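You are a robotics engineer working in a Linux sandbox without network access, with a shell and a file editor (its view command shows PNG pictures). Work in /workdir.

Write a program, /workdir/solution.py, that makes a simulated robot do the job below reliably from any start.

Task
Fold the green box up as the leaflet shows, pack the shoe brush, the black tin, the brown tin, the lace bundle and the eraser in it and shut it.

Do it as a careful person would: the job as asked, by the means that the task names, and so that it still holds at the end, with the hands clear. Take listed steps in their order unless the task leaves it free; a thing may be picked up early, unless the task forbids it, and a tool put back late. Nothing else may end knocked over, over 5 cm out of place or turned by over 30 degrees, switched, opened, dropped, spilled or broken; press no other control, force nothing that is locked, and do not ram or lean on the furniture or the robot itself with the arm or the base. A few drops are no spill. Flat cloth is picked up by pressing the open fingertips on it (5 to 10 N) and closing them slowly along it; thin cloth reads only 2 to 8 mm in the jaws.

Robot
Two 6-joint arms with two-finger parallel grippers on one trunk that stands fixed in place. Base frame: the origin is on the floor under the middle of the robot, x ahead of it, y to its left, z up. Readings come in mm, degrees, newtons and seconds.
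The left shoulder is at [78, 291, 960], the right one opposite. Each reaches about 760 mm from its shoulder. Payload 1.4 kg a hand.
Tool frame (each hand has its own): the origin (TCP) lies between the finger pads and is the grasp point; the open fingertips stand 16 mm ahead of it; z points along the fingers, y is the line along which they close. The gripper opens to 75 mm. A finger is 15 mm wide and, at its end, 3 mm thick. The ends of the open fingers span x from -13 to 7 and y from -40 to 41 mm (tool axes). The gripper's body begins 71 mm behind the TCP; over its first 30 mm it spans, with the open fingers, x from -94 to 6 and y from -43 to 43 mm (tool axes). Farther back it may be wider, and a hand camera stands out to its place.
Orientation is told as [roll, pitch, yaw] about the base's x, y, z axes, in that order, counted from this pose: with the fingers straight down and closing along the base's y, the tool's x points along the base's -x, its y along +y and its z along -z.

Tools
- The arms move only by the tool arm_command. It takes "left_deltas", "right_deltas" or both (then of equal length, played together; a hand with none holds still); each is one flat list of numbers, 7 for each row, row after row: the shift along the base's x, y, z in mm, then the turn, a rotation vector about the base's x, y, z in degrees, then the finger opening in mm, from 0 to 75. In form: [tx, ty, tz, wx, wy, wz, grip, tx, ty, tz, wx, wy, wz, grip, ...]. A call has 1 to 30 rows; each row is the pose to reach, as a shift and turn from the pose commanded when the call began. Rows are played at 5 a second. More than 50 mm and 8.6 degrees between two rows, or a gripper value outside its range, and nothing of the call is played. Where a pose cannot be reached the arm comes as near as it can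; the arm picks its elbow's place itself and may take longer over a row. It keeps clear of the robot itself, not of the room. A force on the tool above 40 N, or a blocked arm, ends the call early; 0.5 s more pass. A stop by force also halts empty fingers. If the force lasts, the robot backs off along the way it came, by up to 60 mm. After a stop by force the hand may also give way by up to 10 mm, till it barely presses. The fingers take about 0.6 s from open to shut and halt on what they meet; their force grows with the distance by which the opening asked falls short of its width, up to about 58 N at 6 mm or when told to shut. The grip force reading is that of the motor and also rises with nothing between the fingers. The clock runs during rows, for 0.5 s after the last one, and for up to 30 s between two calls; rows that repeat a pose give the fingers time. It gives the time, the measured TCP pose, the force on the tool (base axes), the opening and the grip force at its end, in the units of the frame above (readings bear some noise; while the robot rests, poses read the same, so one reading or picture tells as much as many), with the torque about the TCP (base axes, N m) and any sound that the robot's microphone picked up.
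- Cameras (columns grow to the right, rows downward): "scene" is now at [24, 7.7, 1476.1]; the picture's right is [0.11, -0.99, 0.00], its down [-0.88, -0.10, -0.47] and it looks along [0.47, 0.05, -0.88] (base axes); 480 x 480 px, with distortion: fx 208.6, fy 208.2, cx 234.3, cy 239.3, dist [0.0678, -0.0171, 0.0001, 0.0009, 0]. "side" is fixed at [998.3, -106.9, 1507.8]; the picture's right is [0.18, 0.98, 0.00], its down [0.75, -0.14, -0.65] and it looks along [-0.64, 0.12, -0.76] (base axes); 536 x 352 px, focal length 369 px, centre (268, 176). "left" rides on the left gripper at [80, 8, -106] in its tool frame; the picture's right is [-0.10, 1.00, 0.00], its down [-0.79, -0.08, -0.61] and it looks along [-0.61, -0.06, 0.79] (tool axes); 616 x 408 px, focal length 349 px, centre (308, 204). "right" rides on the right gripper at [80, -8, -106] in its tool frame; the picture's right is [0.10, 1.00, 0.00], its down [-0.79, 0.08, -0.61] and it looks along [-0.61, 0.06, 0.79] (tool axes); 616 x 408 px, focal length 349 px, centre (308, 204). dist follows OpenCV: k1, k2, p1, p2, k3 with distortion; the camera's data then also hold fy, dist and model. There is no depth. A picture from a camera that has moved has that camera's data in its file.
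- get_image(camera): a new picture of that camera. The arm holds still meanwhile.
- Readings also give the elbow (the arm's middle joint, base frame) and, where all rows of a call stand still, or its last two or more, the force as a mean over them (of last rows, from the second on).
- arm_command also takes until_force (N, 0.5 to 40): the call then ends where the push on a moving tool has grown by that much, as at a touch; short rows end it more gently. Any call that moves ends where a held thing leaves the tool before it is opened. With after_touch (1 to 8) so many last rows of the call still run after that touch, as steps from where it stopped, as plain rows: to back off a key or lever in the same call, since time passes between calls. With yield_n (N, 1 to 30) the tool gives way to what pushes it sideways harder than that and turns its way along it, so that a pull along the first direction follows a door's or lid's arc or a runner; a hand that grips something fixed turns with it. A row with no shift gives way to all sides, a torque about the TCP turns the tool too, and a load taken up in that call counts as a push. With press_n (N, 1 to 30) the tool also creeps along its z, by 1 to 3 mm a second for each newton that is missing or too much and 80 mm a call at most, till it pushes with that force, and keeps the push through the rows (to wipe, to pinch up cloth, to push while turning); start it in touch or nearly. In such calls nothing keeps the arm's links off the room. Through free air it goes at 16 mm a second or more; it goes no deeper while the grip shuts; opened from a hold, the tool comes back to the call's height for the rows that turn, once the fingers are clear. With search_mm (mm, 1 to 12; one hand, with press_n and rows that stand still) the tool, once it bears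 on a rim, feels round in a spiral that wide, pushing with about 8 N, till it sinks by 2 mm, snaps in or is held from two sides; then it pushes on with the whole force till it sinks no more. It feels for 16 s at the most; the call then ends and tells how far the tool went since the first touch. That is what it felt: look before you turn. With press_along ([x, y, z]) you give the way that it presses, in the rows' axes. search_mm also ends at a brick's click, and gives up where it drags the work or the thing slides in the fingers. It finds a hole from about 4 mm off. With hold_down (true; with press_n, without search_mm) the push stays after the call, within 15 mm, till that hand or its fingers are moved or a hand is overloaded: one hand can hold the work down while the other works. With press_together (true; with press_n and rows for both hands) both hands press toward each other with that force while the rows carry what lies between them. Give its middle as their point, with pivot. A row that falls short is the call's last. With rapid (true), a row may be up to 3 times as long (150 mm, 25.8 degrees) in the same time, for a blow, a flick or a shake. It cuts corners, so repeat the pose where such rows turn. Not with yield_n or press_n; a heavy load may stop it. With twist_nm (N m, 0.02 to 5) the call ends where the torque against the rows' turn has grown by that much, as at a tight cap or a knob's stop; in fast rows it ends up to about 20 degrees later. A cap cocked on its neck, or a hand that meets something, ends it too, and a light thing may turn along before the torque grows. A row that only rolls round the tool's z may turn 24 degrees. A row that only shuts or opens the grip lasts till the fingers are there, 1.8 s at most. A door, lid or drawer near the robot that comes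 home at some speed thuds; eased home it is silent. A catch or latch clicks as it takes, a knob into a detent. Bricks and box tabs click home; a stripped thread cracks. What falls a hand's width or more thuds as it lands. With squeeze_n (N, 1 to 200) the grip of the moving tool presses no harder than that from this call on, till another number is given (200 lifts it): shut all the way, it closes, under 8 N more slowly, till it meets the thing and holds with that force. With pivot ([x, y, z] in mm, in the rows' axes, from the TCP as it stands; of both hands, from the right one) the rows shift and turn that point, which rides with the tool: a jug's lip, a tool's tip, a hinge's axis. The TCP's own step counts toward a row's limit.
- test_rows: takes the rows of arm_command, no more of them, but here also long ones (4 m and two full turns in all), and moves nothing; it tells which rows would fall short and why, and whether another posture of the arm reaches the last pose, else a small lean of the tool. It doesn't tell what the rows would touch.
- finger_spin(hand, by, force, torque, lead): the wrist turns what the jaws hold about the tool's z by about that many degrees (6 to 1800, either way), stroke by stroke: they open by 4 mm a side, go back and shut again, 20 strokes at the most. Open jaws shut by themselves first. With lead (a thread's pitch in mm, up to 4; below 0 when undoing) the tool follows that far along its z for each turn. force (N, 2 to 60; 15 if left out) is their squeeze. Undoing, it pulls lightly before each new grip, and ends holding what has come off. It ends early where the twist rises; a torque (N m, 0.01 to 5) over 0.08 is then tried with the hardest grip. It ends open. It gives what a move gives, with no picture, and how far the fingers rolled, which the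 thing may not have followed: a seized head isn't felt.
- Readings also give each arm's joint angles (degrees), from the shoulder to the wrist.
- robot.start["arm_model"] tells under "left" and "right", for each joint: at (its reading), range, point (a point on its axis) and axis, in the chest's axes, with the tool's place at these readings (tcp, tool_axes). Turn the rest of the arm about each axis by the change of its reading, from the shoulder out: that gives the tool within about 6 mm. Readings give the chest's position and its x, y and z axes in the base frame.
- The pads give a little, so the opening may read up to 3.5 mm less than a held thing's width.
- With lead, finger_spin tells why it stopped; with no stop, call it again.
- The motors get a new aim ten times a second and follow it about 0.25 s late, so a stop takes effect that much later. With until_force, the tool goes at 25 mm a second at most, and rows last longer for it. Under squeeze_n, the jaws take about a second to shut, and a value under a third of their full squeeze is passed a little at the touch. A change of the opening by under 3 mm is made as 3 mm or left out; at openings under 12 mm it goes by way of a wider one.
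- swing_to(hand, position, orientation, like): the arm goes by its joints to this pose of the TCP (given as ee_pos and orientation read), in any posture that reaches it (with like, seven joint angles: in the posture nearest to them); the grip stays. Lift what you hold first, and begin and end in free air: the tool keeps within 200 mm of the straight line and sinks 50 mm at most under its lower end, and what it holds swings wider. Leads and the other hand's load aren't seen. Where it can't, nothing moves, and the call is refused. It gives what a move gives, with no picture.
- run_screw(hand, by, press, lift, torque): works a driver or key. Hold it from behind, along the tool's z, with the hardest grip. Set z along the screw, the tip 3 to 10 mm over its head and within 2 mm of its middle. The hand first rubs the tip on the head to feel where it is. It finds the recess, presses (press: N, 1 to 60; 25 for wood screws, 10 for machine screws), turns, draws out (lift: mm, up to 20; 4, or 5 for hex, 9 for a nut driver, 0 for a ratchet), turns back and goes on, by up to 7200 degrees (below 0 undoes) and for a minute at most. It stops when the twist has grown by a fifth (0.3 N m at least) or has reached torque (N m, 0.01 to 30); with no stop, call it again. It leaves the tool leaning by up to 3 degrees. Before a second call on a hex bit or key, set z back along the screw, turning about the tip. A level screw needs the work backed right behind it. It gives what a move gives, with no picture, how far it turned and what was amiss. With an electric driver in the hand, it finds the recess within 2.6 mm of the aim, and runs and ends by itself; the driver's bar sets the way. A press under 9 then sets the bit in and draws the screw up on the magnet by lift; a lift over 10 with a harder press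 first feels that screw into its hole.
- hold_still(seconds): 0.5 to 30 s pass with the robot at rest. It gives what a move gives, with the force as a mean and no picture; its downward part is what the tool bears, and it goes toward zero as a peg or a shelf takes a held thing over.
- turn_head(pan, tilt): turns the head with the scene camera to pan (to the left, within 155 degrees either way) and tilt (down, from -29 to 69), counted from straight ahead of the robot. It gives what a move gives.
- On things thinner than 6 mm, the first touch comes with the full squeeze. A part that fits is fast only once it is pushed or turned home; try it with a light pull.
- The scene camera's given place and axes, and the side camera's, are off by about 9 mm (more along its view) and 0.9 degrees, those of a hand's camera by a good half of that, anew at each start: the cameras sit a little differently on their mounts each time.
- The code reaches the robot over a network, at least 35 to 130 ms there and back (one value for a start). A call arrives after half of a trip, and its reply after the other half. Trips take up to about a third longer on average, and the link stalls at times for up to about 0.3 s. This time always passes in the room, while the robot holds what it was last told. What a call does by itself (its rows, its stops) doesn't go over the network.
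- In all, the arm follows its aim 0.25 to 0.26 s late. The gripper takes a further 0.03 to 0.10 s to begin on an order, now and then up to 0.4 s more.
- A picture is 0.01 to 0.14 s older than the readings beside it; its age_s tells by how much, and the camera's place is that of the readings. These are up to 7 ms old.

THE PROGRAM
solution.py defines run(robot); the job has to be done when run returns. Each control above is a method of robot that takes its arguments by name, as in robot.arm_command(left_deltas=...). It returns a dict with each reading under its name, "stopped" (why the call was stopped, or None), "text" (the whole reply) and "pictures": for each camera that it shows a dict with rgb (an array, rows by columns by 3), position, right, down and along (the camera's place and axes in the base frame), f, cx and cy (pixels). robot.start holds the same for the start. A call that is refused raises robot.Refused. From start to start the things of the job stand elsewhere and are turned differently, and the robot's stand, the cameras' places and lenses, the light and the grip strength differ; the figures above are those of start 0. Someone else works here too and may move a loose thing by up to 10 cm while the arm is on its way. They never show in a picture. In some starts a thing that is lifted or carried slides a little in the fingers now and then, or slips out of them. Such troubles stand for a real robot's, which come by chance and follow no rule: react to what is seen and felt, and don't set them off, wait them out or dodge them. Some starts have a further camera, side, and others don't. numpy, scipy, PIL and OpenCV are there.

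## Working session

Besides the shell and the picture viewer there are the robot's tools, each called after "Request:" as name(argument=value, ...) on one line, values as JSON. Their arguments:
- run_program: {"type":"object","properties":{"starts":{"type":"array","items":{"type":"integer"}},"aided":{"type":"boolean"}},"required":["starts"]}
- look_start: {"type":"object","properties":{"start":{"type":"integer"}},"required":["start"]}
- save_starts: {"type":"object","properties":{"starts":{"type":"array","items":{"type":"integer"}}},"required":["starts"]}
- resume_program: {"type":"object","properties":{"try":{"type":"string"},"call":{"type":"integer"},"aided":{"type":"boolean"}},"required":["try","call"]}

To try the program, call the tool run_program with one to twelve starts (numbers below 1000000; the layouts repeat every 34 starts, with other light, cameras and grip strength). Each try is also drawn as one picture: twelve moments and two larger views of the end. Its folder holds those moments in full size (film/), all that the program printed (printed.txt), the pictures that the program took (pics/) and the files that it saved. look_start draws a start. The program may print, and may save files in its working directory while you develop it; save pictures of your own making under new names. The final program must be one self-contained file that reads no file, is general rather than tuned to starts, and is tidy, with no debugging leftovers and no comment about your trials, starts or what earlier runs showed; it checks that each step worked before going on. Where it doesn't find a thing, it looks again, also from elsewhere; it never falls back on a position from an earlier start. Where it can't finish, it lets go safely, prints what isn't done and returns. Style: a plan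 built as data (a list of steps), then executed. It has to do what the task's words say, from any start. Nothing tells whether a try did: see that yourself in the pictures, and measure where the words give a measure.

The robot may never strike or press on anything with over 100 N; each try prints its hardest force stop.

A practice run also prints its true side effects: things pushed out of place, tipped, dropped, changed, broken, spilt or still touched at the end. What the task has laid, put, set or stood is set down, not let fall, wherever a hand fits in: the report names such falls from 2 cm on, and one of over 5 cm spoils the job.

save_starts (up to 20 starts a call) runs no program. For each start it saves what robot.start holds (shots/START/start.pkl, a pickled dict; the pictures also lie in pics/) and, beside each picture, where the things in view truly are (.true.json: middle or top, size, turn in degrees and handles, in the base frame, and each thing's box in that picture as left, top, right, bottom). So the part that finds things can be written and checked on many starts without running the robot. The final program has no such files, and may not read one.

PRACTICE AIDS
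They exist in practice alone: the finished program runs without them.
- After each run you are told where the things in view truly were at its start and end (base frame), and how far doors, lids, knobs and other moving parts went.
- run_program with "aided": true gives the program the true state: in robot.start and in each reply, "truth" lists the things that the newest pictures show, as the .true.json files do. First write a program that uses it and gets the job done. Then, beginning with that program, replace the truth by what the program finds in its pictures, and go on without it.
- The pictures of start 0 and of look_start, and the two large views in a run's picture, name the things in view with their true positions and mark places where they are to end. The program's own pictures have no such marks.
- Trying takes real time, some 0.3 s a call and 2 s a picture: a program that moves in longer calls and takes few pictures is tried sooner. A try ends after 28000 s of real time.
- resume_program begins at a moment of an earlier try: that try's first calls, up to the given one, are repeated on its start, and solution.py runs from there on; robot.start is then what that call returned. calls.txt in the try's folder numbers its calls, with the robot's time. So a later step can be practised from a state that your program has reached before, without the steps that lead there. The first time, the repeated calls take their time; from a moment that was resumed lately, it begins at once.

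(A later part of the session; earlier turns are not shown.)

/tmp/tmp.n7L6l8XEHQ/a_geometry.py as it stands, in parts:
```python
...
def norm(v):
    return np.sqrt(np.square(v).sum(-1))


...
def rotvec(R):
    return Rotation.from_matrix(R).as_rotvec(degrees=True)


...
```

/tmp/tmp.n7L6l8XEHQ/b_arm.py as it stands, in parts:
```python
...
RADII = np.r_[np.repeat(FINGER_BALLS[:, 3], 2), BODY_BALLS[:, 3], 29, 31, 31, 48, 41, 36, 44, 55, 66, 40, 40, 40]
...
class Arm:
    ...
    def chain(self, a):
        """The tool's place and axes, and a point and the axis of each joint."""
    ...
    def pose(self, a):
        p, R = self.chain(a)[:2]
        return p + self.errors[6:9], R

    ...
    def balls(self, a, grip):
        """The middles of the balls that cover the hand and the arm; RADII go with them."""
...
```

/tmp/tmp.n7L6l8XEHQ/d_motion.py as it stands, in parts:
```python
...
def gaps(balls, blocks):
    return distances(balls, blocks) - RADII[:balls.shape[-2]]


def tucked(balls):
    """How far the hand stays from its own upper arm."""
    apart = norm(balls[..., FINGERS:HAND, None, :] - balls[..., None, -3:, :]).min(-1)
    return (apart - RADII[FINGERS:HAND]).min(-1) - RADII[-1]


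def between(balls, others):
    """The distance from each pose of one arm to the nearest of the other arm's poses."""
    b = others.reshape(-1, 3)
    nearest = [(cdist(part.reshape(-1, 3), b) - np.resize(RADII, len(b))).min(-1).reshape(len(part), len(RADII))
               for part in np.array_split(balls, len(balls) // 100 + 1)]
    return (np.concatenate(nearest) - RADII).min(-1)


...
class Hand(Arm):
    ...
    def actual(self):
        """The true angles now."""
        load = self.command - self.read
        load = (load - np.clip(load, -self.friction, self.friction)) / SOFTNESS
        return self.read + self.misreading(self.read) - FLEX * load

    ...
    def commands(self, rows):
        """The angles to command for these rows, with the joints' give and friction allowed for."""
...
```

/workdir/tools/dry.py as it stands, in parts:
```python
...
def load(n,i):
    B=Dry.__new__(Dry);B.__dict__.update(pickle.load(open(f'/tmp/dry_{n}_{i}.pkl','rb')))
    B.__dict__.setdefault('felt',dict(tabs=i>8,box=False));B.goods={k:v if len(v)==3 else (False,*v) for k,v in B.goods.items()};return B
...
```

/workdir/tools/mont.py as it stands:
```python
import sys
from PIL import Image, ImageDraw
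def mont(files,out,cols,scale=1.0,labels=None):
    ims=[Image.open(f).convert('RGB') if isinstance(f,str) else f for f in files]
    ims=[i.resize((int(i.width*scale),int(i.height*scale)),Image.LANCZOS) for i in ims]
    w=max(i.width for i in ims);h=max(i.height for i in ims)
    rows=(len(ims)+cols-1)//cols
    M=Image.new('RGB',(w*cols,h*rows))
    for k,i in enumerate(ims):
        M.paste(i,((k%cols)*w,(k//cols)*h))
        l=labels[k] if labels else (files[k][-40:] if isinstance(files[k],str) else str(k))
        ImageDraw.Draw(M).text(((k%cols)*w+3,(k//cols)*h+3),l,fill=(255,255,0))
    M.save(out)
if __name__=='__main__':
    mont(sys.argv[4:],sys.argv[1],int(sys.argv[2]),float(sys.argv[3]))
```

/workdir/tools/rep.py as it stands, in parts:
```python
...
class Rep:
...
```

```bash
cd /workdir; f(){ awk -v a="^$2 " -v b="^$3 " '$0~a{p=1} $0~b{p=0} p' runs/084_start$1/log.txt | cut -c1-${4:-150}; }; f 128 8 9; echo; f 135 12 99 | head -70
```

```text
8 roll the front wall over its ears and lock it #288 t=622 real=1627 cpu=45 rows=1992
  shift [30. 17. 24.]
  go l30 [carrying, right, -40, -15, -1] None
  go r19 [rolling, -65, -1, 20] (array([60., 40.]), 122)
  #343 see 0.92 p102 ~1.0 [300. 119.  53.] e [ 1. -2.  0.] front=52+0 top=39+16 inner=71-17 
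  #348 see 0.93 p105 ~0.8 [300. 119.  53.] e [ 0. -2.  0.] top=39+15 inner=71-17 
  go r15 [rolling, -35, -1, 20] (array([20.,  0.]), 554)
  #353 see 0.85 p108 [300. 119.  53.] e [ 0. -4.  0.] top=39+16 inner=71-16 
roll the front wall over its ears and lock it: the flap does not get past the ears
  #405 see 0.92 p111 ~1.0 [300. 120.  53.] e [-0. -3.  0.] front=52+0 top=38+15 inner=71-17 
  go r11 [rolling, -65, -1, 20] (array([60., 40.]), 122)
  #410 see 0.87 p114 [300. 120.  53.] e [-0. -5. -0.] top=38+15 inner=71-17 
roll the front wall over its ears and lock it: the flap does not get past the ears
  #462 see 0.90 p117 ~0.9 [300. 120.  53.] e [ 0. -3.  0.] front=52+1 top=37+16 inner=71-18 
  go r9 [rolling, -35, -1, 20] (array([20.,  0.]), 554)
  #468 see 0.86 p120 [300. 120.  53.] e [-1. -3.  1.] top=37+17 inner=71-17 
roll the front wall over its ears and lock it: the flap does not get past the ears
  #520 see 0.92 p123 ~1.1 [300. 120.  53.] e [-1. -3.  0.] front=52-2 top=38+16 inner=71-16 
  go r7 [rolling, -65, -1, 20] (array([60., 40.]), 122)
  #525 see 0.84 p126 [300. 120.  53.] e [-1. -3. -0.] top=38+16 inner=71-16 
roll the front wall over its ears and lock it: the flap does not get past the ears
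  #577 see 0.90 p129 ~1.0 [300. 120.  53.] e [ 0. -2.  0.] front=52+0 top=38+16 inner=71-17 
  go r6 [rolling, -35, -1, 20] (array([20.,  0.]), 554)
  #582 see 0.86 p132 [300. 120.  53.] e [-1. -3.  1.] top=38+17 inner=71-16 
roll the front wall over its ears and lock it: the flap does not get past the ears
  #632 see 0.91 p135 ~1.0 [300. 121.  53.] e [ 0. -3.  0.] front=52-0 top=38+16 inner=71-17 
  go r4 [rolling, -65, -1, 20] (array([60., 40.]), 122)
  #638 see 0.86 p138 [300. 121.  53.] e [-0. -4. -0.] top=38+16 inner=71-17 
   ! 687 ['heard: click, click']
  #695 see 0.92 p141 ~1.4 [302. 121.  53.] e [ 1. -2.  0.] front=90+2 

12 fold the right wing in #428 t=909 real=1839 cpu=90 rows=2837
  go l20 [pinching, right wing, (136.0, 289), -90.0, -1.0, 100, {tuck: 0}] (array([-45.,  10.]), 68)
  #434 see 0.53 p132 [311. -67.  28.] e [ 13. -17.  -2.] back=6+44 TILT 22
fold the right wing in: the box has been moved
  #440 see 0.53 p135 ~3.4 [311. -61.  25.] e [ 3. -6.  2.] back=42+37 lid=58-44 tuck=-0-13 lw=12-13 rw=0+7 TILT 12
  #445 see 0.41 p138 ~2.5 [311. -61.  25.] e [ 3. -6.  2.] lid=58-32 lw=12-13 rw=0+1 TILT 12
  #450 see 0.55 p141 ~4.1 ~2.6 [312. -61.  25.] e [-2. 19.  1.] front=90-18 lid=58-23 left=89-13 lbe=87-8 lw=12-13 rw=0+12 TILT 12
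  shift [  2.  80. -76.]
  go r30 [carrying, right, 0, 30, 1] None
  #454 see 0.55 p144 [312. -61.  25.] e [-7. 17.  3.] front=90-18 lid=58-23 rfe=90-90 rbe=87+8 rw=0+12 TILT 12
  #464 see 0.39 p147 [302.  24. -49.] e [11. 14. -1.] front=90-18 back=14+53 lid=43-8 lbe=87-8 lw=12-13 rfe=90-90 rbe=87+8 rw=0+12 
  #469 see 0.36 p150 [302.  24. -49.] e [11. 14. -1.] front=90-18 lid=43-8 lbe=87-8 lw=12-13 rfe=90-90 
  #472 see 0.67 p153 ~4.6 ~10.7 [302.  24. -49.] e [35. 28.  1.] front=90-80 top=89-40 inner=90-50 lid=43+36 tuck=-0-33 lfe=90-87 rfe=90-88 
fold the right wing in: the hands find no room to work
  #477 see 0.56 p156 ~1.6 [302.  24. -49.] e [37. 31.  1.] front=90-79 top=89-40 inner=90-49 lid=43+42 tuck=-0-28 lbe=87-95 rfe=90-88 rbe=87-96 
  shift [  2.  69. -71.]
  go l30 [carrying, right, 0, 0, 1] None
  #482 see 0.67 p159 [302.  24. -49.] e [36. 32.  0.] top=89-40 inner=90-49 back=14-20 lid=43+42 tuck=-0-28 lbe=87-95 rfe=90-88 rbe=87-96 rw=0+17 
  #493 see 0.57 p162 [ 304.  158. -118.] e [ 38. -29.   1.] front=90-79 top=89-38 inner=90-48 back=11-18 lid=42+42 tuck=-0-29 lfe=90-87 lbe=87-95 rfe=
  go r20 [pinching, right wing, (136.0, 289), -110.0, 1.0, 100, {tuck: 0}] (array([-45., -35.]), 110)
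  #498 see 0.60 p165 [ 304.  158. -118.] e [ 40. -30.  -0.] front=90-79 top=89-37 inner=90-47 back=11-18 lfe=90-87 lbe=87-95 rbe=86-96 rw=0+17 
fold the right wing in: the fingers did not get hold of the card
  #512 see 0.59 p168 ~2.6 [ 304.  158. -118.] e [ 36. -26.   0.] front=90-78 top=89-36 inner=90-46 back=11-21 lid=44+39 tuck=-0-18 lfe=90-88 lbe=87-95
  go r11 [pinching, right wing, (136.0, 289), -110.0, 1.0, 100, {tuck: 0}] (array([-45., -35.]), 111)
  #517 see 0.68 p171 [ 304.  158. -118.] e [ 36. -26.   0.] front=90-78 top=89-36 inner=90-46 back=11-23 lfe=90-88 lbe=87-95 rbe=86-96 rw=-0+16 
  #532 see 0.63 p174 ~1.5 [ 306.  156. -117.] e [ 36. -22.   0.] front=90-78 top=89-35 inner=90-45 back=5-27 lid=43+44 tuck=-1-18 lfe=90-88 lbe=87-95 
  shift [  0.  19. -30.]
  go l30 [carrying, left, -40, -30, -1] None
  #536 see 0.60 p177 [ 306.  156. -117.] e [ 38. -21.  -0.] front=90-77 top=89-35 inner=90-45 back=5-27 lid=43+44 lfe=90-88 lbe=87-95 
  #547 see 0.51 p180 [ 329.  188. -146.] e [ 22. -41.   1.] front=90-78 top=89-35 inner=90-45 back=4-28 lid=36+49 tuck=-1-18 lfe=90-88 lbe=42-49 rfe=9
fold the right wing in: the hands find no room to work
  #553 see 0.60 p183 ~2.5 [ 329.  188. -146.] e [ 22. -41.   0.] front=90-77 top=89-33 inner=90-43 lid=36+53 tuck=-1-27 lfe=90-88 rfe=90-91 rw=57+1 
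  shift [-24.   7. -10.]
  go l30 [carrying, left, -40, -15, -1] None
  #558 see 0.58 p186 [ 329.  188. -146.] e [ 22. -38.  -0.] back=4-35 lid=36+52 tuck=-1-26 lfe=90-88 lbe=42-49 rbe=85-93 
fold the right wing in: the box has been moved
  #564 see 0.60 p189 ~2.2 [ 329.  188. -146.] e [ 21. -39.   0.] front=90-76 top=89-32 inner=90-42 lid=36+52 tuck=-1-26 lfe=90-89 rfe=90-91 rw=57+2 
  shift [ 4. 12. -8.]
  go l30 [carrying, left, -40, 0, -1] None
  #568 see 0.64 p192 [ 329.  188. -146.] e [ 20. -38.  -0.] back=4-34 lid=36+52 tuck=-1-25 lfe=90-89 lbe=42-50 rbe=85-92 
fold the right wing in: the fingers did not get hold of the card
  #577 see 0.57 p195 ~1.4 [ 329.  159. -134.] e [ 30. -35.  -0.] front=90-76 top=89-32 inner=90-42 back=2-36 lid=34+56 tuck=-1-31 lfe=90-89 lbe=44-52 
  shift [-33.  36. -19.]
  go l30 [carrying, left, 0, -15, -1] None
  #582 see 0.54 p198 [ 329.  159. -134.] e [ 29. -33.  -1.] front=90-76 top=89-32 inner=90-42 back=2-36 lfe=90-89 lbe=44-52 
  #592 see 0.55 p201 [ 312.  202. -152.] e [ 16. -41.  -0.] front=90-76 top=89-32 inner=90-42 back=2-36 lid=34+55 tuck=-1-30 lfe=90-89 lbe=44-53 rfe=9
  go r16 [pinching, right wing, (136.0, 289), -98.0, -1.0, 162, {tuck: -25}] (array([  0., -35.]), 256)
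  #598 see 0.65 p204 [ 312.  202. -152.] e [ 15. -40.   0.] front=90-76 top=89-32 inner=90-42 back=2-37 lfe=90-89 lbe=44-53 rfe=90-91 rbe=85-90 
  #614 see 0.65 p207 ~2.1 [ 316.  195. -155.] e [ 15. -40.   1.] front=90-76 top=89-31 inner=90-41 back=4-32 lid=38+47 tuck=-10-11 lfe=90-89 lbe=45-53
13 fold the left wing in #614 t=1393 real=3042 cpu=329 rows=3682
  shift [-13. -10. -15.]
  go l30 [carrying, left, 0, 0, -1] None
  #618 see 0.64 p210 [ 316.  195. -155.] e [ 15. -39.   1.] front=90-76 top=89-31 inner=90-41 back=4-33 tuck=-10-11 lfe=90-89 lbe=45-53 
  #629 see 0.53 p213 [ 318.  186. -170.] e [  3. -40.   1.] front=90-75 top=89-31 inner=90-41 back=3-33 lid=38+47 tuck=-10-11 lfe=90-89 lbe=45-53 rfe=
  go r20 [pinching, left wing, (-136.0, 289), -90.0, 1.0, 100, {tuck: 0}] (array([  0., -35.]), 256)
  #635 see 0.61 p216 [ 318.  186. -170.] e [  4. -40.   1.] front=90-75 top=89-31 inner=90-41 back=3-31 tuck=-10-11 lfe=90-89 rbe=85-90 
  #651 see 0.57 p219 ~6.0 [ 319.  183. -169.] e [  5. -37.   0.] front=90-75 top=89-29 inner=90-40 back=2-22 lid=43+38 tuck=-10-33 lfe=90-90 lw=58-2 r
  #658 see 0.62 p222 ~0.9 [ 319.  183. -169.] e [  0. -11.   0.] front=90-74 top=89-25 inner=90-35 lid=43+11 tuck=-10-12 lfe=90-90 rfe=90-91 rw=94-9 
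  shift [-21.  16. -16.]
  go l30 [carrying, left, 0, -30, -1] None
  #662 see 0.57 p225 [ 319.  183. -169.] e [-0. -9. -0.] front=90-73 top=89-23 inner=90-34 tuck=-10-13 lfe=90-90 lbe=45-53 rw=94-8 
  #673 see 0.61 p228 [307. 197. 175.] e [-5. -7. -0.] front=90-73 top=89-23 inner=90-33 lid=42+9 tuck=-10-12 lfe=90-90 lbe=45-53 rfe=90-91 rw=94-8 
  go r18 [pinching, left wing, (-136.0, 289), -82.0, 1.0, 162, {tuck: -25}] (array([  0., -35.]), 86)
  #679 see 0.57 p231 [307. 197. 175.] e [-7. -7.  0.] front=90-73 top=89-22 inner=90-33 tuck=-10-12 lfe=90-90 rfe=90-91 rbe=85-89 
fold the left wing in: the box has been moved
  #685 see 0.80 p234 ~0.8 [307. 197. 175.] e [-5. -3. -0.] front=90-73 top=89-22 inner=90-33 lfe=90-90 lbe=45-52 lw=58+2 rfe=90-91 
  go r17 [pinching, left wing, (-136.0, 289), -70.0, 1.0, 162, {tuck: -25}] (array([  0., -35.]), 86)
  #690 see 0.54 p237 [307. 197. 175.] e [-7. -4. -1.] front=90-73 top=89-22 inner=90-32 lfe=90-90 rfe=90-91 rbe=85-89 
  #705 see 0.77 p240 ~1.3 [306. 197. 175.] e [-3. -2. -1.] front=90-73 top=89-21 inner=90-32 lfe=90-90 lbe=45-52 lw=96+2 rfe=90-91 rbe=85-88 
14 fold the tuck in #705 t=1592 real=3486 cpu=397 rows=4083
```

```bash
cd /workdir; f(){ awk -v a="^$2 " -v b="^$3 " '$0~a{p=1} $0~b{p=0} p' runs/084_start$1/log.txt | cut -c1-${4:-150}; }; f 135 10 12; grep -E "^#(429|43[0-3]) " runs/084_start135/detail.txt | cut -c1-200; cat > tools/t.py <<'E'
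from why import *
from rep import Rep
R=Rep('084_start135')
ims=[Image.open(R.files[i]) for i in (126,127,128,129,130,131)]
mont(ims,'/workdir/v/a.png',3,1,[str(i) for i in (126,127,128,129,130,131)])
for k in (23,25):
    was,tr,text,now=pickle.load(open(f'runs/084_start108/stop_{k}.pkl','rb'))
    print([l[:260] for l in text.split('\n') if 'stopped' in l or 'reach' in l or 'left_joint' in l]);print(was[0].command,was[0].read,tr['left'][-1][0],now[0].read)
E
./py tools/t.py; sed -n 18,23p runs/084_start108/detail.txt | cut -c1-200
```

```text
10 raise the back wall #387 t=812 real=1612 cpu=63 rows=2578
  #392 see 0.94 p117 ~1.1 ~1.4 [467. 126.  60.] e [-3. -1. -0.] rbe=87-0 
  go l20 [carrying, right, 0, 0, -1] None
  #411 see 0.92 p123 ~0.7 [330.  10.  -8.] e [-6. -1.  0.] back=32-1 
11 raise the lid #411 t=861 real=1724 cpu=75 rows=2692
  go l22 [swinging, tuck, (-60, 362), -1, 20, -20, 60] (array([101.5, -60. ]), 343)
  #428 see 0.61 p129 ~2.7 [306. -76.  31.] e [ 4. -0.  1.] lid=11+15 TILT 17
#429 r lag [-3.1 -2.3  0.5] F [0. 0. 0.] dev [ 0.1  0.5  0.5  0.6 -0.6 -0.7] g0.0/44 |
#430 l lag [ 10.1  29.6 -43.6] F [0. 0. 0.] dev [0.8 3.5 3.3 1.9 7.8 1. ] g30.6/2 |
#431 l lag [-15.7  22.6  -0.8] F [0. 0. 0.] dev [ 0.1 -0.4  0.7  5.5  0.5  2.2] g30.6/2 |
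['left_joint angles: [-12.0, -34.0, 0.0, 152.0, 28.4, 73.0, 17.2]', "left hand out of reach, approached as far as the arm can: row 1 (row 1: the arm would meet the robot's body; short by 6.0 mm and 8.0 degrees)"]
[  11.8 -124.3  138.5   42.4  -16.8  -17. ] [  11.9 -124.   138.2   42.1  -17.   -17.2] [   0.1 -140.3  140.4   49.9   -0.    90. ] [  11.9 -124.   138.2   42.1  -17.   -17.2]
['left_joint angles: [-12.0, -34.0, 0.0, 152.0, 28.4, 73.0, 17.2]', "left hand out of reach, approached as far as the arm can: row 1 (row 1: the arm would meet the robot's body; short by 7.0 mm and 8.0 degrees)"]
[  12.1 -123.7  137.9   42.4  -17.2  -17. ] [  11.9 -124.   138.2   42.1  -17.   -17.2] [ 14.7 -74.7 102.3  54.4 -26.9 102.8] [  11.9 -124.   138.2   42.1  -17.   -17.2]
#30 l lag [-0.1  0.4  2.4] F [0. 0. 0.] dev [-0.4  0.1 -0.7  0.6  0.5  0. ] g75.1/0 |
#31 r lag [-0.4 -1.   1.1] F [0. 0. 0.] dev [ 0.2 -0.   0.1  0.   0.1 -0.1] g75.1/0 |
```

View /workdir/v/a.png

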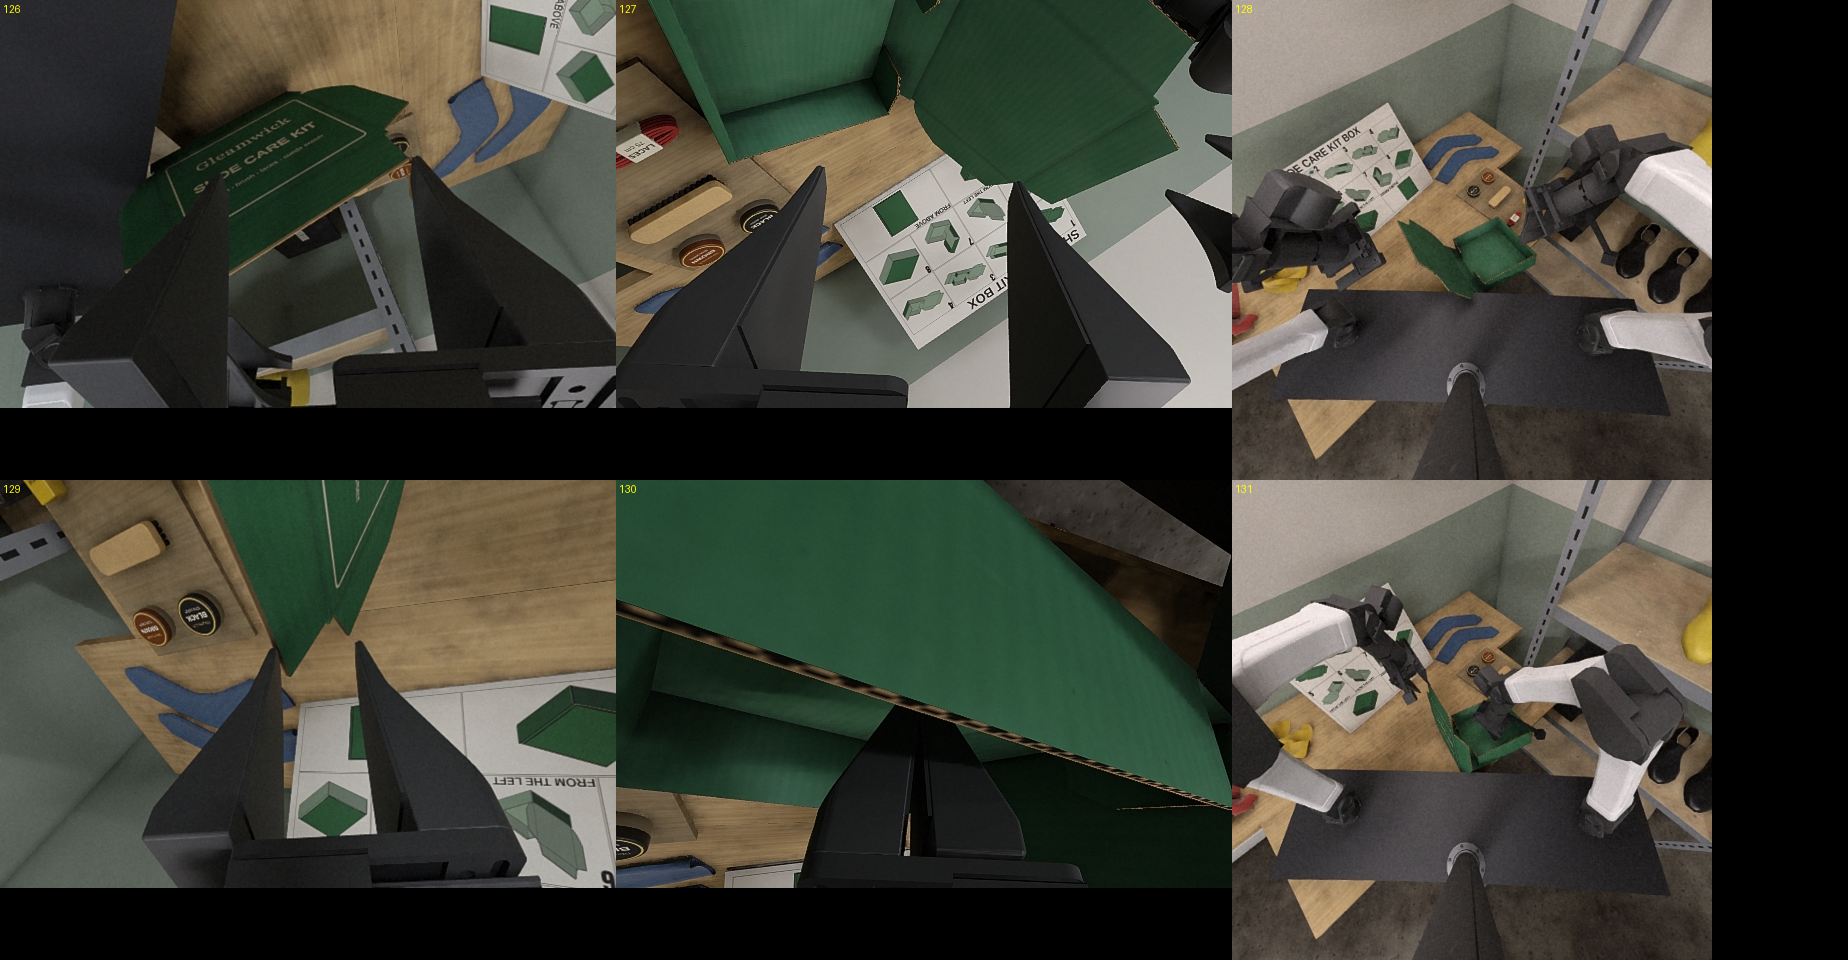

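```bash
cd /workdir; sed -n 44,175p src/b_arm.py
```

```text
PRESS_TIPS = np.array([lowest(R, fingers(0)) for R in PRESSES])


def tool_pose(reply, name):
    turn = Rotation.from_euler("xyz", reply[name + "_orientation"], degrees=True)
    return np.array(reply[name + "_ee_pos"]), turn.as_matrix() * [-1, 1, -1]


def camera_pose(data):
    return np.array(data["position"], float), rot(rotvec(np.array([data["right"], data["down"], data["along"]]).T))


class Arm:
    """Kinematics of one arm in the angles azimuth, shoulder, elbow, wrist pitch, wrist swing and roll.

    The motors' readings differ from the true angles; `errors` holds the joints' offsets (0:6), the shift of
    the arm's foot (6:9), of its camera (9:12), the camera's turn (12:15), and extra flex and play (15:27).
    """

    def __init__(self, name, start):
        model, used = start["arm_model"][name], [0, 1, 3, 4, 5, 6]
        origin, axes = np.array(start["chest position"]), np.array(start["chest axes"])
        point, axis = np.array(model["point"])[used] @ axes + origin, np.array(model["axis"])[used] @ axes
        tcp, R = model["tcp"] @ axes + origin, rot(rotvec((model["tool_axes"] @ axes).T))
        wrist = point[5] + R[:, 2] * dot(point[4] - point[5], R[:, 2])
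        self.name = name
        self.foot = np.r_[point[0, :2], point[1, 2]]
        self.lengths = norm(np.diff([self.foot, *point[1:4], wrist], axis=0))
        self.wrist = (wrist - tcp) @ R
        now = self.angles(tcp, R)
        sign = np.sign(dot(self.chain(now)[3], axis))[:, None]
        spans = np.array(model["range"])[used] - np.array(model["at"])[used, None]
        self.low, self.high = np.sort(now[:, None] + sign * spans).T
        self.errors = np.zeros(27)
        (p, R), (eye, view) = tool_pose(start, name), camera_pose(start["pictures"][name])
        self.mount = (eye - p) @ R, R.T @ view

    def chain(self, a):
        """The tool's place and axes, and a point and the axis of each joint."""
        o = np.zeros_like(a[..., 0])
        out, across = np.stack([cos(a[..., 0]), sin(a[..., 0]), o], -1), np.stack([-sin(a[..., 0]), cos(a[..., 0]), o], -1)
        points, pitch = [self.foot + 0 * out, self.foot + self.lengths[0] * out], o
        for i in (1, 2, 3):
            pitch = pitch + a[..., i]
            link = cos(pitch)[..., None] * out - sin(pitch)[..., None] * Z
            points.append(points[-1] + self.lengths[i] * link)
        swing = sin(pitch)[..., None] * out + cos(pitch)[..., None] * Z
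        z = cos(a[..., 4:5]) * link + sin(a[..., 4:5]) * across
        side = cos(a[..., 4:5]) * across - sin(a[..., 4:5]) * link
        c, s = cos(a[..., 5:]), sin(a[..., 5:])
        R = np.stack([s * side - c * swing, c * side + s * swing, z], -1)
        return (points[4] - R @ self.wrist, R, np.stack(points + points[-1:], -2),
                np.stack([Z + 0 * out, across, across, across, swing, z], -2))

    def angles(self, p, R):
        """The angles for a pose of the tool, NaN where it is too far."""
        w, z = p + R @ self.wrist - self.foot, R[..., 2]
        azimuth = atan2(w[..., 1], w[..., 0])
        o = np.zeros_like(azimuth)
        out, across = np.stack([cos(azimuth), sin(azimuth), o], -1), np.stack([-sin(azimuth), cos(azimuth), o], -1)
        swing, pitch = np.degrees(np.arcsin(np.clip(dot(z, across), -1, 1))), atan2(-z[..., 2], dot(z, out))
        offset, upper, fore, link = self.lengths
        r, down = dot(w, out) - offset - link * cos(pitch), -w[..., 2] - link * sin(pitch)
        bend = (r * r + down * down - upper ** 2 - fore ** 2) / (2 * upper * fore)
        elbow = np.degrees(np.arccos(np.where(abs(bend) < 1, bend, np.nan)))
        shoulder = atan2(down, r) - atan2(fore * sin(elbow), upper + fore * cos(elbow))
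        along = cos(pitch)[..., None] * out - sin(pitch)[..., None] * Z
        side = cos(swing)[..., None] * across - sin(swing)[..., None] * along
        roll = atan2(dot(R[..., 1], cross(along, across)), dot(R[..., 1], side))
        return np.stack([azimuth, shoulder, elbow, wrap(pitch - shoulder - elbow), swing, roll], -1)

    def torques(self, a, wrench):
        """The joint torques with which the tool exerts a force and a moment about the TCP."""
        p, _, points, axes = self.chain(a)
        return dot(axes, cross((p[..., None, :] - points) / 1000, wrench[..., None, :3]) + wrench[..., None, 3:])

    def weight(self, a):
        """The torques of the arm's own weight."""
        p, R, points, axes = self.chain(a)
        masses = [(1.5, 1, points[..., 1:3, :].mean(-2)), (1., 2, points[..., 2:4, :].mean(-2)),
                  (.9, 3, points[..., 4, :]), (.7, 5, p + R @ np.array([-40, 0, -100.]))]
        return sum(dot(axes, cross(c[..., None, :] - points, -.0098 * m * Z)) * (np.arange(6) <= last)
                   for m, last, c in masses)

    def misreading(self, a, errors=None, weight=None):
        """The true angles less those that are read."""
        e, t = self.errors if errors is None else errors, self.weight(a) if weight is None else weight
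        return e[:6] + (FLEX + e[15:21]) * t + (PLAY + e[21:]) * np.tanh(10 * t)

    def solve(self, p, R):
        """The true angles that truly put the tool there."""
        return self.angles(p - self.errors[6:9], R)

    def pose(self, a):
        p, R = self.chain(a)[:2]
        return p + self.errors[6:9], R

    def camera(self, read, errors, weight=None):
        """The true place and axes of the hand's camera at these readings."""
        p, R = self.chain(read + self.misreading(read, errors, weight))[:2]
        return p + errors[6:9] + R @ (self.mount[0] + errors[9:12]), R @ rot(errors[12:15]) @ self.mount[1]

    def aim(self, a, torques=0):
        """The angles to command for true angles while the joints push with these torques."""
        return a - self.misreading(a) + (SOFTNESS + FLEX) * torques

    def room(self, a):
        """Degrees left to the nearest end of a joint, or to the stretched elbow."""
        left = np.minimum(np.minimum(a - self.low, self.high - a).min(-1), a[..., 2] - 15)
        return np.nan_to_num(left, nan=-99)

    def slack(self, a, aim):
        """How many mm farther the command could lie off the arm before the arm counts as blocked."""
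        return np.minimum(140 - norm(self.chain(aim)[0] - self.chain(a - self.misreading(a))[0]),
                          6 * (14.4 - abs(aim - a + self.misreading(a)).max(-1)))

    def aimed_balls(self, aim, grip):
        """The balls as the robot reckons them for a command, when it keeps clear of itself."""
        return self.balls(aim, grip) - self.errors[6:9]

    def balls(self, a, grip):
        """The middles of the balls that cover the hand and the arm; RADII go with them."""
        p, R, points, axes = self.chain(a)
        shoulder, elbow, fore, wrist = (points[..., i, :] for i in (1, 2, 3, 4))
        link, swing = unit(wrist - fore), axes[..., 4, :]
        bow = cross(axes[..., 3, :], unit(elbow - fore))
        links = [wrist + 38 * swing, wrist + 73 * swing + 3 * link, wrist + 70 * swing - 22 * link, fore + 8 * link,
                 *(fore + (elbow - fore) * t + bow * b for t, b in ((.1, 15), (.3, 25), (.5, 30), (.7, 32), (.95, 25))),
                 *(elbow + (shoulder - elbow) * t for t in (.25, .5, .75))]
        return np.concatenate([hand_balls(p, R, grip), np.stack(links, -2)], -2) + self.errors[6:9]
```

```bash
cd /workdir; cat > tools/t.py <<'E'
from why import *
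for k in (93,94,95,112,128,145,178):
    was,tr,text,now=pickle.load(open(f'runs/084_start129/stop_{k}.pkl','rb'))
    h=was[1];print(k,[l for l in text.split('\n') if l.startswith(('right_force','right_ft','right_joint'))]);c=copy.deepcopy(h).commands(tr['right'])
    print('   cmd',h.command,'read',h.read,'->',c[min(6,len(c)-1)][:6],'now',now[1].read,'beam',gaps(h.balls(now[1].actual(),0.),[BEAM]).min().round(),gaps(h.balls(now[1].actual(),0.),[BEAM]).argmin(),'low',round((h.balls(now[1].actual(),0.)[:,2]-RADII)[FINGERS:].min()-TABLE),'other',between(h.balls(now[1].actual(),0.)[None],now[0].balls(now[0].actual(),50.)).round())
print(h.low,h.high,h.errors)
was,tr,text,now=pickle.load(open(f'runs/084_start108/stop_23.pkl','rb'));h=was[0]
for a in (h.command,tr['left'][0][0],tr['left'][1][0],tr['left'][-1][0]): b=h.balls(a,75.);print(a,tucked(b).round(),gaps(b,[BEAM]).min().round(),gaps(b,[MAST]).min().round(), norm(b[FINGERS:HAND]-h.foot).min().round(),h.pose(a)[0],len(tr['left']))
E
./py tools/t.py; sed -n 1,34p src/b_arm.py
```

```text
93 ['right_force: [0.0, 0.8, -0.3]', 'right_ft_torque: [-0.02, -0.02, 0.02]', 'right_joint angles: [65.7, 69.3, 0.0, 49.4, 36.5, 79.0, -85.3]']
   cmd [ 65.9 -13.   40.8  57.9  12.2 -83.4] read [ 65.8 -20.4  35.9  51.4  11.1 -85.4] -> [ 65.9 -13.   40.8  57.9  12.2 -83.4] now [ 65.7 -20.7  35.7  50.3  10.9 -85.3] beam 51.0 38 low 80 other [86.]
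94 ['right_force: [0.4, 1.4, -0.7]', 'right_ft_torque: [-0.02, 0.0, 0.02]', 'right_joint angles: [65.7, 69.8, 0.0, 48.5, 37.0, 79.1, -85.5]']
   cmd [ 65.7 -20.7  35.7  50.3  10.9 -85.3] read [ 65.7 -20.7  35.7  50.3  10.9 -85.3] -> [ 65.7 -13.8  39.6  59.2  12.  -83.7] now [ 65.7 -20.2  34.6  50.9  10.8 -85.6] beam 51.0 38 low 80 other [84.]
95 ['right_force: [0.9, 1.8, -0.5]', 'right_ft_torque: [0.02, -0.01, -0.03]', 'right_joint angles: [65.7, 70.1, 0.0, 47.8, 37.2, 79.3, -85.7]']
   cmd [ 65.7 -20.2  34.6  50.9  10.8 -85.6] read [ 65.7 -20.2  34.6  50.9  10.8 -85.6] -> [ 65.7 -13.3  38.5  59.8  12.  -83.9] now [ 65.7 -19.7  33.8  51.2  10.7 -85.7] beam 50.0 38 low 80 other [85.]
112 ['right_force: [2.0, 1.8, -0.3]', 'right_ft_torque: [0.01, -0.03, 0.0]', 'right_joint angles: [46.3, 79.6, 0.0, 38.2, 32.3, 61.4, 51.0]']
   cmd [ 46.3 -10.3  24.7  46.5  27.2  50.7] read [ 46.3 -11.2  25.4  46.   27.3  51.2] -> [46.3 -2.8 27.9 53.5 19.3 48.5] now [ 46.3 -10.5  24.4  46.1  28.6  51. ] beam 40.0 38 low 53 other [138.]
128 ['right_force: [0.4, 0.7, -0.7]', 'right_ft_torque: [0.01, -0.01, 0.02]', 'right_joint angles: [50.7, 74.6, 0.0, 48.3, 25.5, 63.9, 55.1]']
   cmd [ 50.8 -15.4  35.7  39.   24.8  55.1] read [ 50.7 -16.1  35.9  38.8  25.1  55. ] -> [50.8 -8.  39.  46.8 17.4 52.8] now [ 50.7 -15.5  34.6  39.2  26.1  55.1] beam 46.0 38 low 55 other [134.]
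145 ['right_force: [0.6, 2.2, 0.3]', 'right_ft_torque: [0.02, 0.01, 0.04]', 'right_joint angles: [56.5, 75.5, 0.0, 42.0, 39.9, 73.6, 87.1]']
   cmd [ 56.8 -13.9  28.4  53.8  15.1  86.9] read [ 56.7 -15.   28.8  53.8  15.4  86.9] -> [56.8 -6.5 32.2 61.   8.8 85.6] now [ 56.5 -14.4  28.   53.9  16.4  87. ] beam 44.0 38 low 56 other [147.]
178 ['right_force: [2.0, 1.8, 0.3]', 'right_ft_torque: [0.02, -0.05, -0.01]', 'right_joint angles: [56.4, 77.0, 0.0, 38.8, 42.0, 73.3, 86.8]']
   cmd [56.9 -5.4 30.  62.1  8.8 85.7] read [ 56.8 -13.4  26.2  56.3  15.   86.6] -> [56.9 -5.4 30.  62.1  8.8 85.7] now [ 56.5 -13.2  25.4  55.5  16.7  86.9] beam 43.0 38 low 55 other [134.]
[-148.  -178.   -11.8  -74.2  -88.  -118. ] [173.   28.  161.2 101.8  88.  118. ] [-0.3 -1.2  0.6 -2.3 -0.2  2.9 -5.6 -1.6  2.7  6.  -2.1 -1.6 -0.5 -0.1 -0.1 -0.   0.   0.  -0.   0.  -0.  -0.  -0.   0.  -0.1  0.  -0. ]
[  11.8 -124.3  138.5   42.4  -16.8  -17. ] 60.0 49.0 182.0 88.0 [274.8 283.5 901.5] 2
[   0.1 -140.3  140.4   49.9   -0.    90. ] 95.0 57.0 206.0 157.0 [283.4 344.3 944.2] 2
[   0.1 -140.3  140.4   49.9   -0.    90. ] 95.0 57.0 206.0 157.0 [283.4 344.3 944.2] 2
[   0.1 -140.3  140.4   49.9   -0.    90. ] 95.0 57.0 206.0 157.0 [283.4 344.3 944.2] 2
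# ---------------------------------------------------------------- the arms

SOFTNESS = np.array([.716, .716, .716, 5.2, 5.2, 5.2])   # a joint's give, degrees per N m
FLEX = np.array([.05, .05, .03, .3, .3, .1])             # give that the motors do not read
PLAY = np.array([0, 0, 0, .15, .15, .3])
TIP = np.array([0, 0, 16.])
# Balls that cover the hand (x, y, z, radius); a finger's y counts from its pad.
FINGER_BALLS = np.array([[0, 1, 11, 6], [-3, 2, 0, 9], [-4, 4, -15, 11], [-23, 3, -15, 10], [-3, 10, -35, 12],
                         [-48, 5, -35, 12], [-3, 17, -57, 12], [-45, 16, -57, 15], [-85, 17, -57, 13]], float)
BODY_BALLS = np.array([[-12, 24, -86, 16], [-12, -24, -86, 16], [-78, 20, -86, 18], [-78, -20, -86, 18],
                       [-44, 0, -120, 29], [-44, 0, -155, 31], [83, 0, -121, 16], [55, 0, -118, 9], [22, 0, -118, 9]], float)
RADII = np.r_[np.repeat(FINGER_BALLS[:, 3], 2), BODY_BALLS[:, 3], 29, 31, 31, 48, 41, 36, 44, 55, 66, 40, 40, 40]


def hand_balls(p, R, grip):
    grip = np.broadcast_to(grip, p.shape[:-1])[..., None, None]
    sides = np.tile([[1, 1, 1], [1, -1, 1]], (len(FINGER_BALLS), 1))
    fingers = (np.repeat(FINGER_BALLS[:, :3], 2, 0) + grip / 2 * Y) * sides
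    return p[..., None, :] + np.concatenate([fingers, BODY_BALLS[:, :3] + 0 * grip], -2) @ np.swapaxes(R, -1, -2)


def finger_rim():
    """Points along the edges of one finger whose pad lies at y = 0."""
    edges = [[(6.5, 2.3, 16), (6.5, 6, -2), (6.5, 13, -25), (6.5, 25, -52)], [(6.5, 0, 16), (6.5, 0, -52)],
             [(-6, 2.3, 16), (-64, 6, -42), (-94, 25, -52)], [(-6, 0, 16), (-64, 0, -42), (-94, 0, -52)]]
    return np.concatenate([np.linspace(a, b, int(norm(np.subtract(b, a)) / 1.5)) for e in edges for a, b in zip(e, e[1:])])


RIM = finger_rim()


def fingers(grip):
    return np.r_[RIM + grip / 2 * Y, (RIM + grip / 2 * Y) * [1, -1, 1]]
```

```bash
cd /workdir; cat > tools/t.py <<'E'
from why import *
import glob
for f in sorted(glob.glob('runs/0[78]*_start*/stop_*.pkl')):
    try: was,tr,text,now=pickle.load(open(f,'rb'))
    except Exception as e: continue
    m=re.search(r'stopped in row (\d+) \((\w+) hand\): the arm was blocked(.{0,12})',text)
    if not m: continue
    i=m[2]=='right';h=was[i]
    c=np.array(copy.deepcopy(h).commands(tr[h.name])) if h.name in tr else np.array([np.r_[h.command,0]]);c=c[min(int(m[1])-1,len(c)-1)][:6]
    r=now[i].read;p,R=h.chain(c)[:2];q,Q=h.chain(r)[:2]
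    print(f[5:-4],m[1],m[2][0],m[3][:8],'mm',norm(p-q).round(),'deg',norm(rotvec(R@Q.T)).round(),c-r,'elb',r[2].round())
E
./py tools/t.py; for n in 118 121 107 109 122 126 128 102 115 135; do echo "== $n"; grep -vE '^[0-9]+ |^  go |^  shift|see 0\.[7-9]|see 1|fetch|put at|ready|^    #|heard: click' runs/084_start$n/log.txt | cut -c1-130 | head -$([ $n = 135 -o $n = 128 ] && echo 0 || echo 14); done
```

```text
081_start1/stop_531 6 l  (arm ne mm 146.0 deg 38.0 [  5.8 -10.6 -12.4   3.3 -20.9  26.7] elb 96.0
082_start14/stop_441 6 r ; the co mm 133.0 deg 20.0 [-0.1  6.1  3.5 10.9 -4.4 -2.5] elb 64.0
082_start8/stop_849 22 l  (arm ne mm 8.0 deg 16.0 [-2.6 -8.1  5.2 -1.4  0.  12.3] elb 126.0
082_start8/stop_882 4 r  (hand o mm 130.0 deg 19.0 [ 0.2  7.1  0.8 10.6 -1.1  1.7] elb 31.0
082_start8/stop_883 6 r  (hand o mm 124.0 deg 18.0 [ 0.   4.3  5.7  7.1 -1.2  1.6] elb 28.0
082_start8/stop_884 6 r  (hand o mm 124.0 deg 18.0 [-0.   4.7  4.8  8.1 -1.3  1.6] elb 27.0
082_start8/stop_885 6 r  (hand o mm 124.0 deg 18.0 [ 0.   4.8  4.8  7.9 -1.3  1.5] elb 25.0
083_start6/stop_773 6 r  (hand o mm 130.0 deg 19.0 [-0.2  6.1  2.7 10.   1.5  1.9] elb 34.0
083_start6/stop_790 5 r  (hand o mm 130.0 deg 18.0 [-0.1  5.6  4.3  8.4  1.8  1.7] elb 32.0
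083_start6/stop_791 6 r  (hand o mm 122.0 deg 18.0 [-0.   5.2  3.5  9.1  1.6  1.6] elb 32.0
083_start6/stop_792 6 r  (hand o mm 124.0 deg 18.0 [-0.   5.4  3.3  9.4  1.6  1.6] elb 31.0
083_start6/stop_793 6 r  (hand o mm 124.0 deg 18.0 [0.  5.3 3.4 9.2 1.6 1.6] elb 31.0
083_start6/stop_813 14 r ; the co mm 125.0 deg 18.0 [ 0.1  5.4  4.3  7.8 -2.2  1.7] elb 21.0
083_start8/stop_566 6 r  (hand o mm 133.0 deg 21.0 [ 0.2  5.1  2.8 13.2  1.   2.6] elb 82.0
084_start129/stop_112 7 r ; the co mm 137.0 deg 20.0 [-0.1  7.7  3.4  7.4 -9.3 -2.5] elb 24.0
084_start129/stop_128 7 r ; the co mm 141.0 deg 21.0 [ 0.1  7.5  4.3  7.5 -8.8 -2.3] elb 35.0
084_start129/stop_145 7 r  (hand o mm 142.0 deg 20.0 [ 0.3  7.9  4.3  7.1 -7.6 -1.4] elb 28.0
084_start129/stop_161 7 r  (hand o mm 141.0 deg 20.0 [ 0.4  7.5  5.2  6.  -7.8 -1.3] elb 26.0
084_start129/stop_178 10 r  (hand o mm 142.0 deg 20.0 [ 0.4  7.7  4.6  6.6 -8.  -1.2] elb 25.0
084_start129/stop_179 6 r  (hand o mm 130.0 deg 20.0 [ 0.   6.3  5.1  7.4 -6.8 -1.1] elb 24.0
084_start129/stop_180 6 r  (hand o mm 129.0 deg 19.0 [-0.   5.7  6.3  6.1 -6.6 -1.3] elb 22.0
084_start129/stop_181 6 r  (hand o mm 130.0 deg 19.0 [-0.1  6.2  5.1  7.2 -6.8 -1.3] elb 20.0
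084_start129/stop_197 7 r  (hand o mm 147.0 deg 22.0 [0.1 8.1 4.4 8.8 1.2 2. ] elb 29.0
084_start129/stop_213 7 r  (hand o mm 148.0 deg 21.0 [0.1 7.8 5.3 7.7 1.8 1.8] elb 25.0
084_start129/stop_93 9 r  (hand o mm 145.0 deg 21.0 [0.1 7.7 5.1 7.7 1.3 1.9] elb 36.0
084_start129/stop_94 6 r  (hand o mm 132.0 deg 20.0 [0.  6.3 5.  8.3 1.2 1.9] elb 35.0
084_start129/stop_95 6 r  (hand o mm 133.0 deg 20.0 [0.  6.5 4.8 8.6 1.3 1.8] elb 34.0
084_start129/stop_96 6 r  (hand o mm 132.0 deg 20.0 [-0.   6.6  4.4  8.9  1.3  1.8] elb 33.0
== 118
   spot shoe  p159 [ 8. -6.] 2
   spot shoe  p160 [  5. -12.] 2
   spot shoe  p161 [ -2. -10.] -6
   spot black p169 [ 7. -7.] 0
   spot black p170 [10. -5.] 0
   spot black p171 [ 8. -6.] 0
   spot brown p179 [  4. -10.] 0
   miss brown p183
   miss brown p184
   miss brown p185
   miss brown p186
   spot brown p188 [ 5. -7.] 0
   spot brown p189 [13. -9.] 0
   spot brown p190 [17. -8.] 0
== 121
   spot shoe  p26 [-4.  9.] 1
   spot brown p26 [-5.  8.] 0
   spot lace  p26 [-4.  8.] 1
   spot erase p26 [-1.  9.] 2
  #396 see 0.60 p120 [361.  86.  11.] e [-2.  4.  0.] 
   miss shoe  p185
   spot shoe  p187 [-3.  8.] 1
   spot black p197 [6. 7.] 0
   spot black p204 [-6. 19.] 0
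   spot brown p206 [10. -3.] 0
   miss brown p207
   spot brown p209 [11. -0.] 0
  #682 see 0.68 p213 [438. 136.  78.] e [-6.  3. -1.] rfe=90-8 
   spot brown p216 [-3.  8.] 0
== 107
   spot black p244 [ 0. 11.] 0
   spot lace  p264 [1. 9.] 2
^
  File "/workdir/src/f_watching.py", line 167, in glance
    if self.see()[0] <= LOST or norm((self.box.where - before.where) * [1, 1, 3]) > 14:
       ~~~~~~~~^^
  File "/workdir/tools/shell.py", line 34, in see
    r=super().see(loose,*a);s.report(f'see {r[0]:.2f} p{len(s.robot.log)}'+''.join(f' ~{r[1][n]:.1f}' for n in loose[:2]),loose if
  File "/workdir/src/f_watching.py", line 131, in see
    pictures = [*map(self.picture, ("left", "right", "scene")), *earlier]
               ^^^^^^^^^^^^^^^^^^^^^^^^^^^^^^^^^^^^^^^^^^^^^^^^^^^^^^^^^^
  File "/workdir/src/f_watching.py", line 31, in picture
    data = self.robot.get_image(camera=name)["pictures"][name]
           ~~~~~~~~~~~~~~~~~~~~^^^^^^^^^^^^^
== 109
   spot shoe  p208 [-3.  1.] 6
   spot brown p229 [-8. -4.] 0
   spot erase p248 [-2. -8.] 0
   spot erase p249 [-3. -8.] 2
   spot erase p256 [-1.  4.] -8
   spot shoe  p260 [-2. -2.] -1
   spot black p260 [-4.  4.] 0
   spot brown p260 [-1. -1.] 0
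   spot lace  p260 [-2.  1.] -1
   spot erase p260 [-1.  1.] -4
shut the lid: the lid does not follow the fingers
   spot shoe  p290 [-2. -0.] -3
   spot black p290 [-0.  5.] 0
   spot brown p290 [-1.  0.] 0
== 122
   spot lace  p26 [ 4. -0.] -5
   spot shoe  p206 [-31.  19.] 5
   spot black p217 [8. 3.] 0
   miss black p218
   miss black p219
   miss black p220
   miss black p221
   spot black p223 [ 2. -8.] 0
   spot black p232 [ 1. 10.] 0
   spot shoe  p266 [ 1. -0.] -1
   spot black p266 [ 3. -1.] 0
   spot brown p266 [2. 3.] 0
   spot lace  p266 [2. 1.] -1
   spot erase p266 [3. 1.] -2
== 126
fold the left front ear in: a move was cut short: left hand out of reach, approached as far as the arm can: row 17 (row 17: the ar
fold the left front ear in: a move was cut short: left hand out of reach, approached as far as the arm can: row 7 (row 7: the arm 
raise the front wall: the finger slipped off the card's edge
  #471 see 0.52 p147 [343. 176.  35.] e [ 6. -4.  1.] 
   miss shoe  p243
   spot shoe  p244 [15. -6.] 0
 = self.see([*sought, *more], loose, 64 if variety else 32, earlier)
                              ~~~~~~~~^^^^^^^^^^^^^^^^^^^^^^^^^^^^^^^^^^^^^^^^^^^^^^^^^^^^^^^^^
  File "/workdir/tools/shell.py", line 34, in see
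    r=super().see(loose,*a);s.report(f'see {r[0]:.2f} p{len(s.robot.log)}'+''.join(f' ~{r[1][n]:.1f}' for n in loose[:2]),loose if
  File "/workdir/src/f_watching.py", line 131, in see
    pictures = [*map(self.picture, ("left", "right", "scene")), *earlier]
               ^^^^^^^^^^^^^^^^^^^^^^^^^^^^^^^^^^^^^^^^^^^^^^^^^^^^^^^^^^
  File "/workdir/src/f_watching.py", line 31, in picture
== 128
== 102
   spot shoe  p201 [ -3. -11.] -3
   miss shoe  p208
   spot shoe  p209 [-3. -8.] 1
   spot shoe  p210 [-1. -1.] 5
   spot black p219 [ 5. -6.] 0
   spot black p220 [ 6. -6.] 0
   spot black p227 [  2. -13.] 0
   spot brown p229 [-17.  -7.] 0
   miss brown p230
   spot brown p232 [-16.  -7.] 0
   spot lace  p240 [ -4. -10.] -2
   spot erase p250 [ -3. -10.] 0
  #797 see 0.69 p256 [331. 123. 168.] e [-0. -1. -2.] lfe=90-9 
   spot shoe  p263 [-3.  0.] 0
== 115
raise the front wall: the finger slipped off the card's edge
   spot shoe  p183 [-4. -8.] 0
   miss shoe  p184
   miss shoe  p186
   spot black p196 [ 9. -1.] 0
   spot black p203 [-2. 12.] 0
  #697 see 0.69 p210 [433. 157.  78.] e [-1.  4.  1.] lfe=90-8 
   spot erase p231 [ 1. -3.] 6
   spot shoe  p243 [-2. -1.] 2
   spot black p243 [-2. -3.] 0
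   spot brown p243 [-3.  1.] 0
   spot lace  p243 [-3. -1.] -1
   spot erase p243 [-2. -1.] 0
== 135
```

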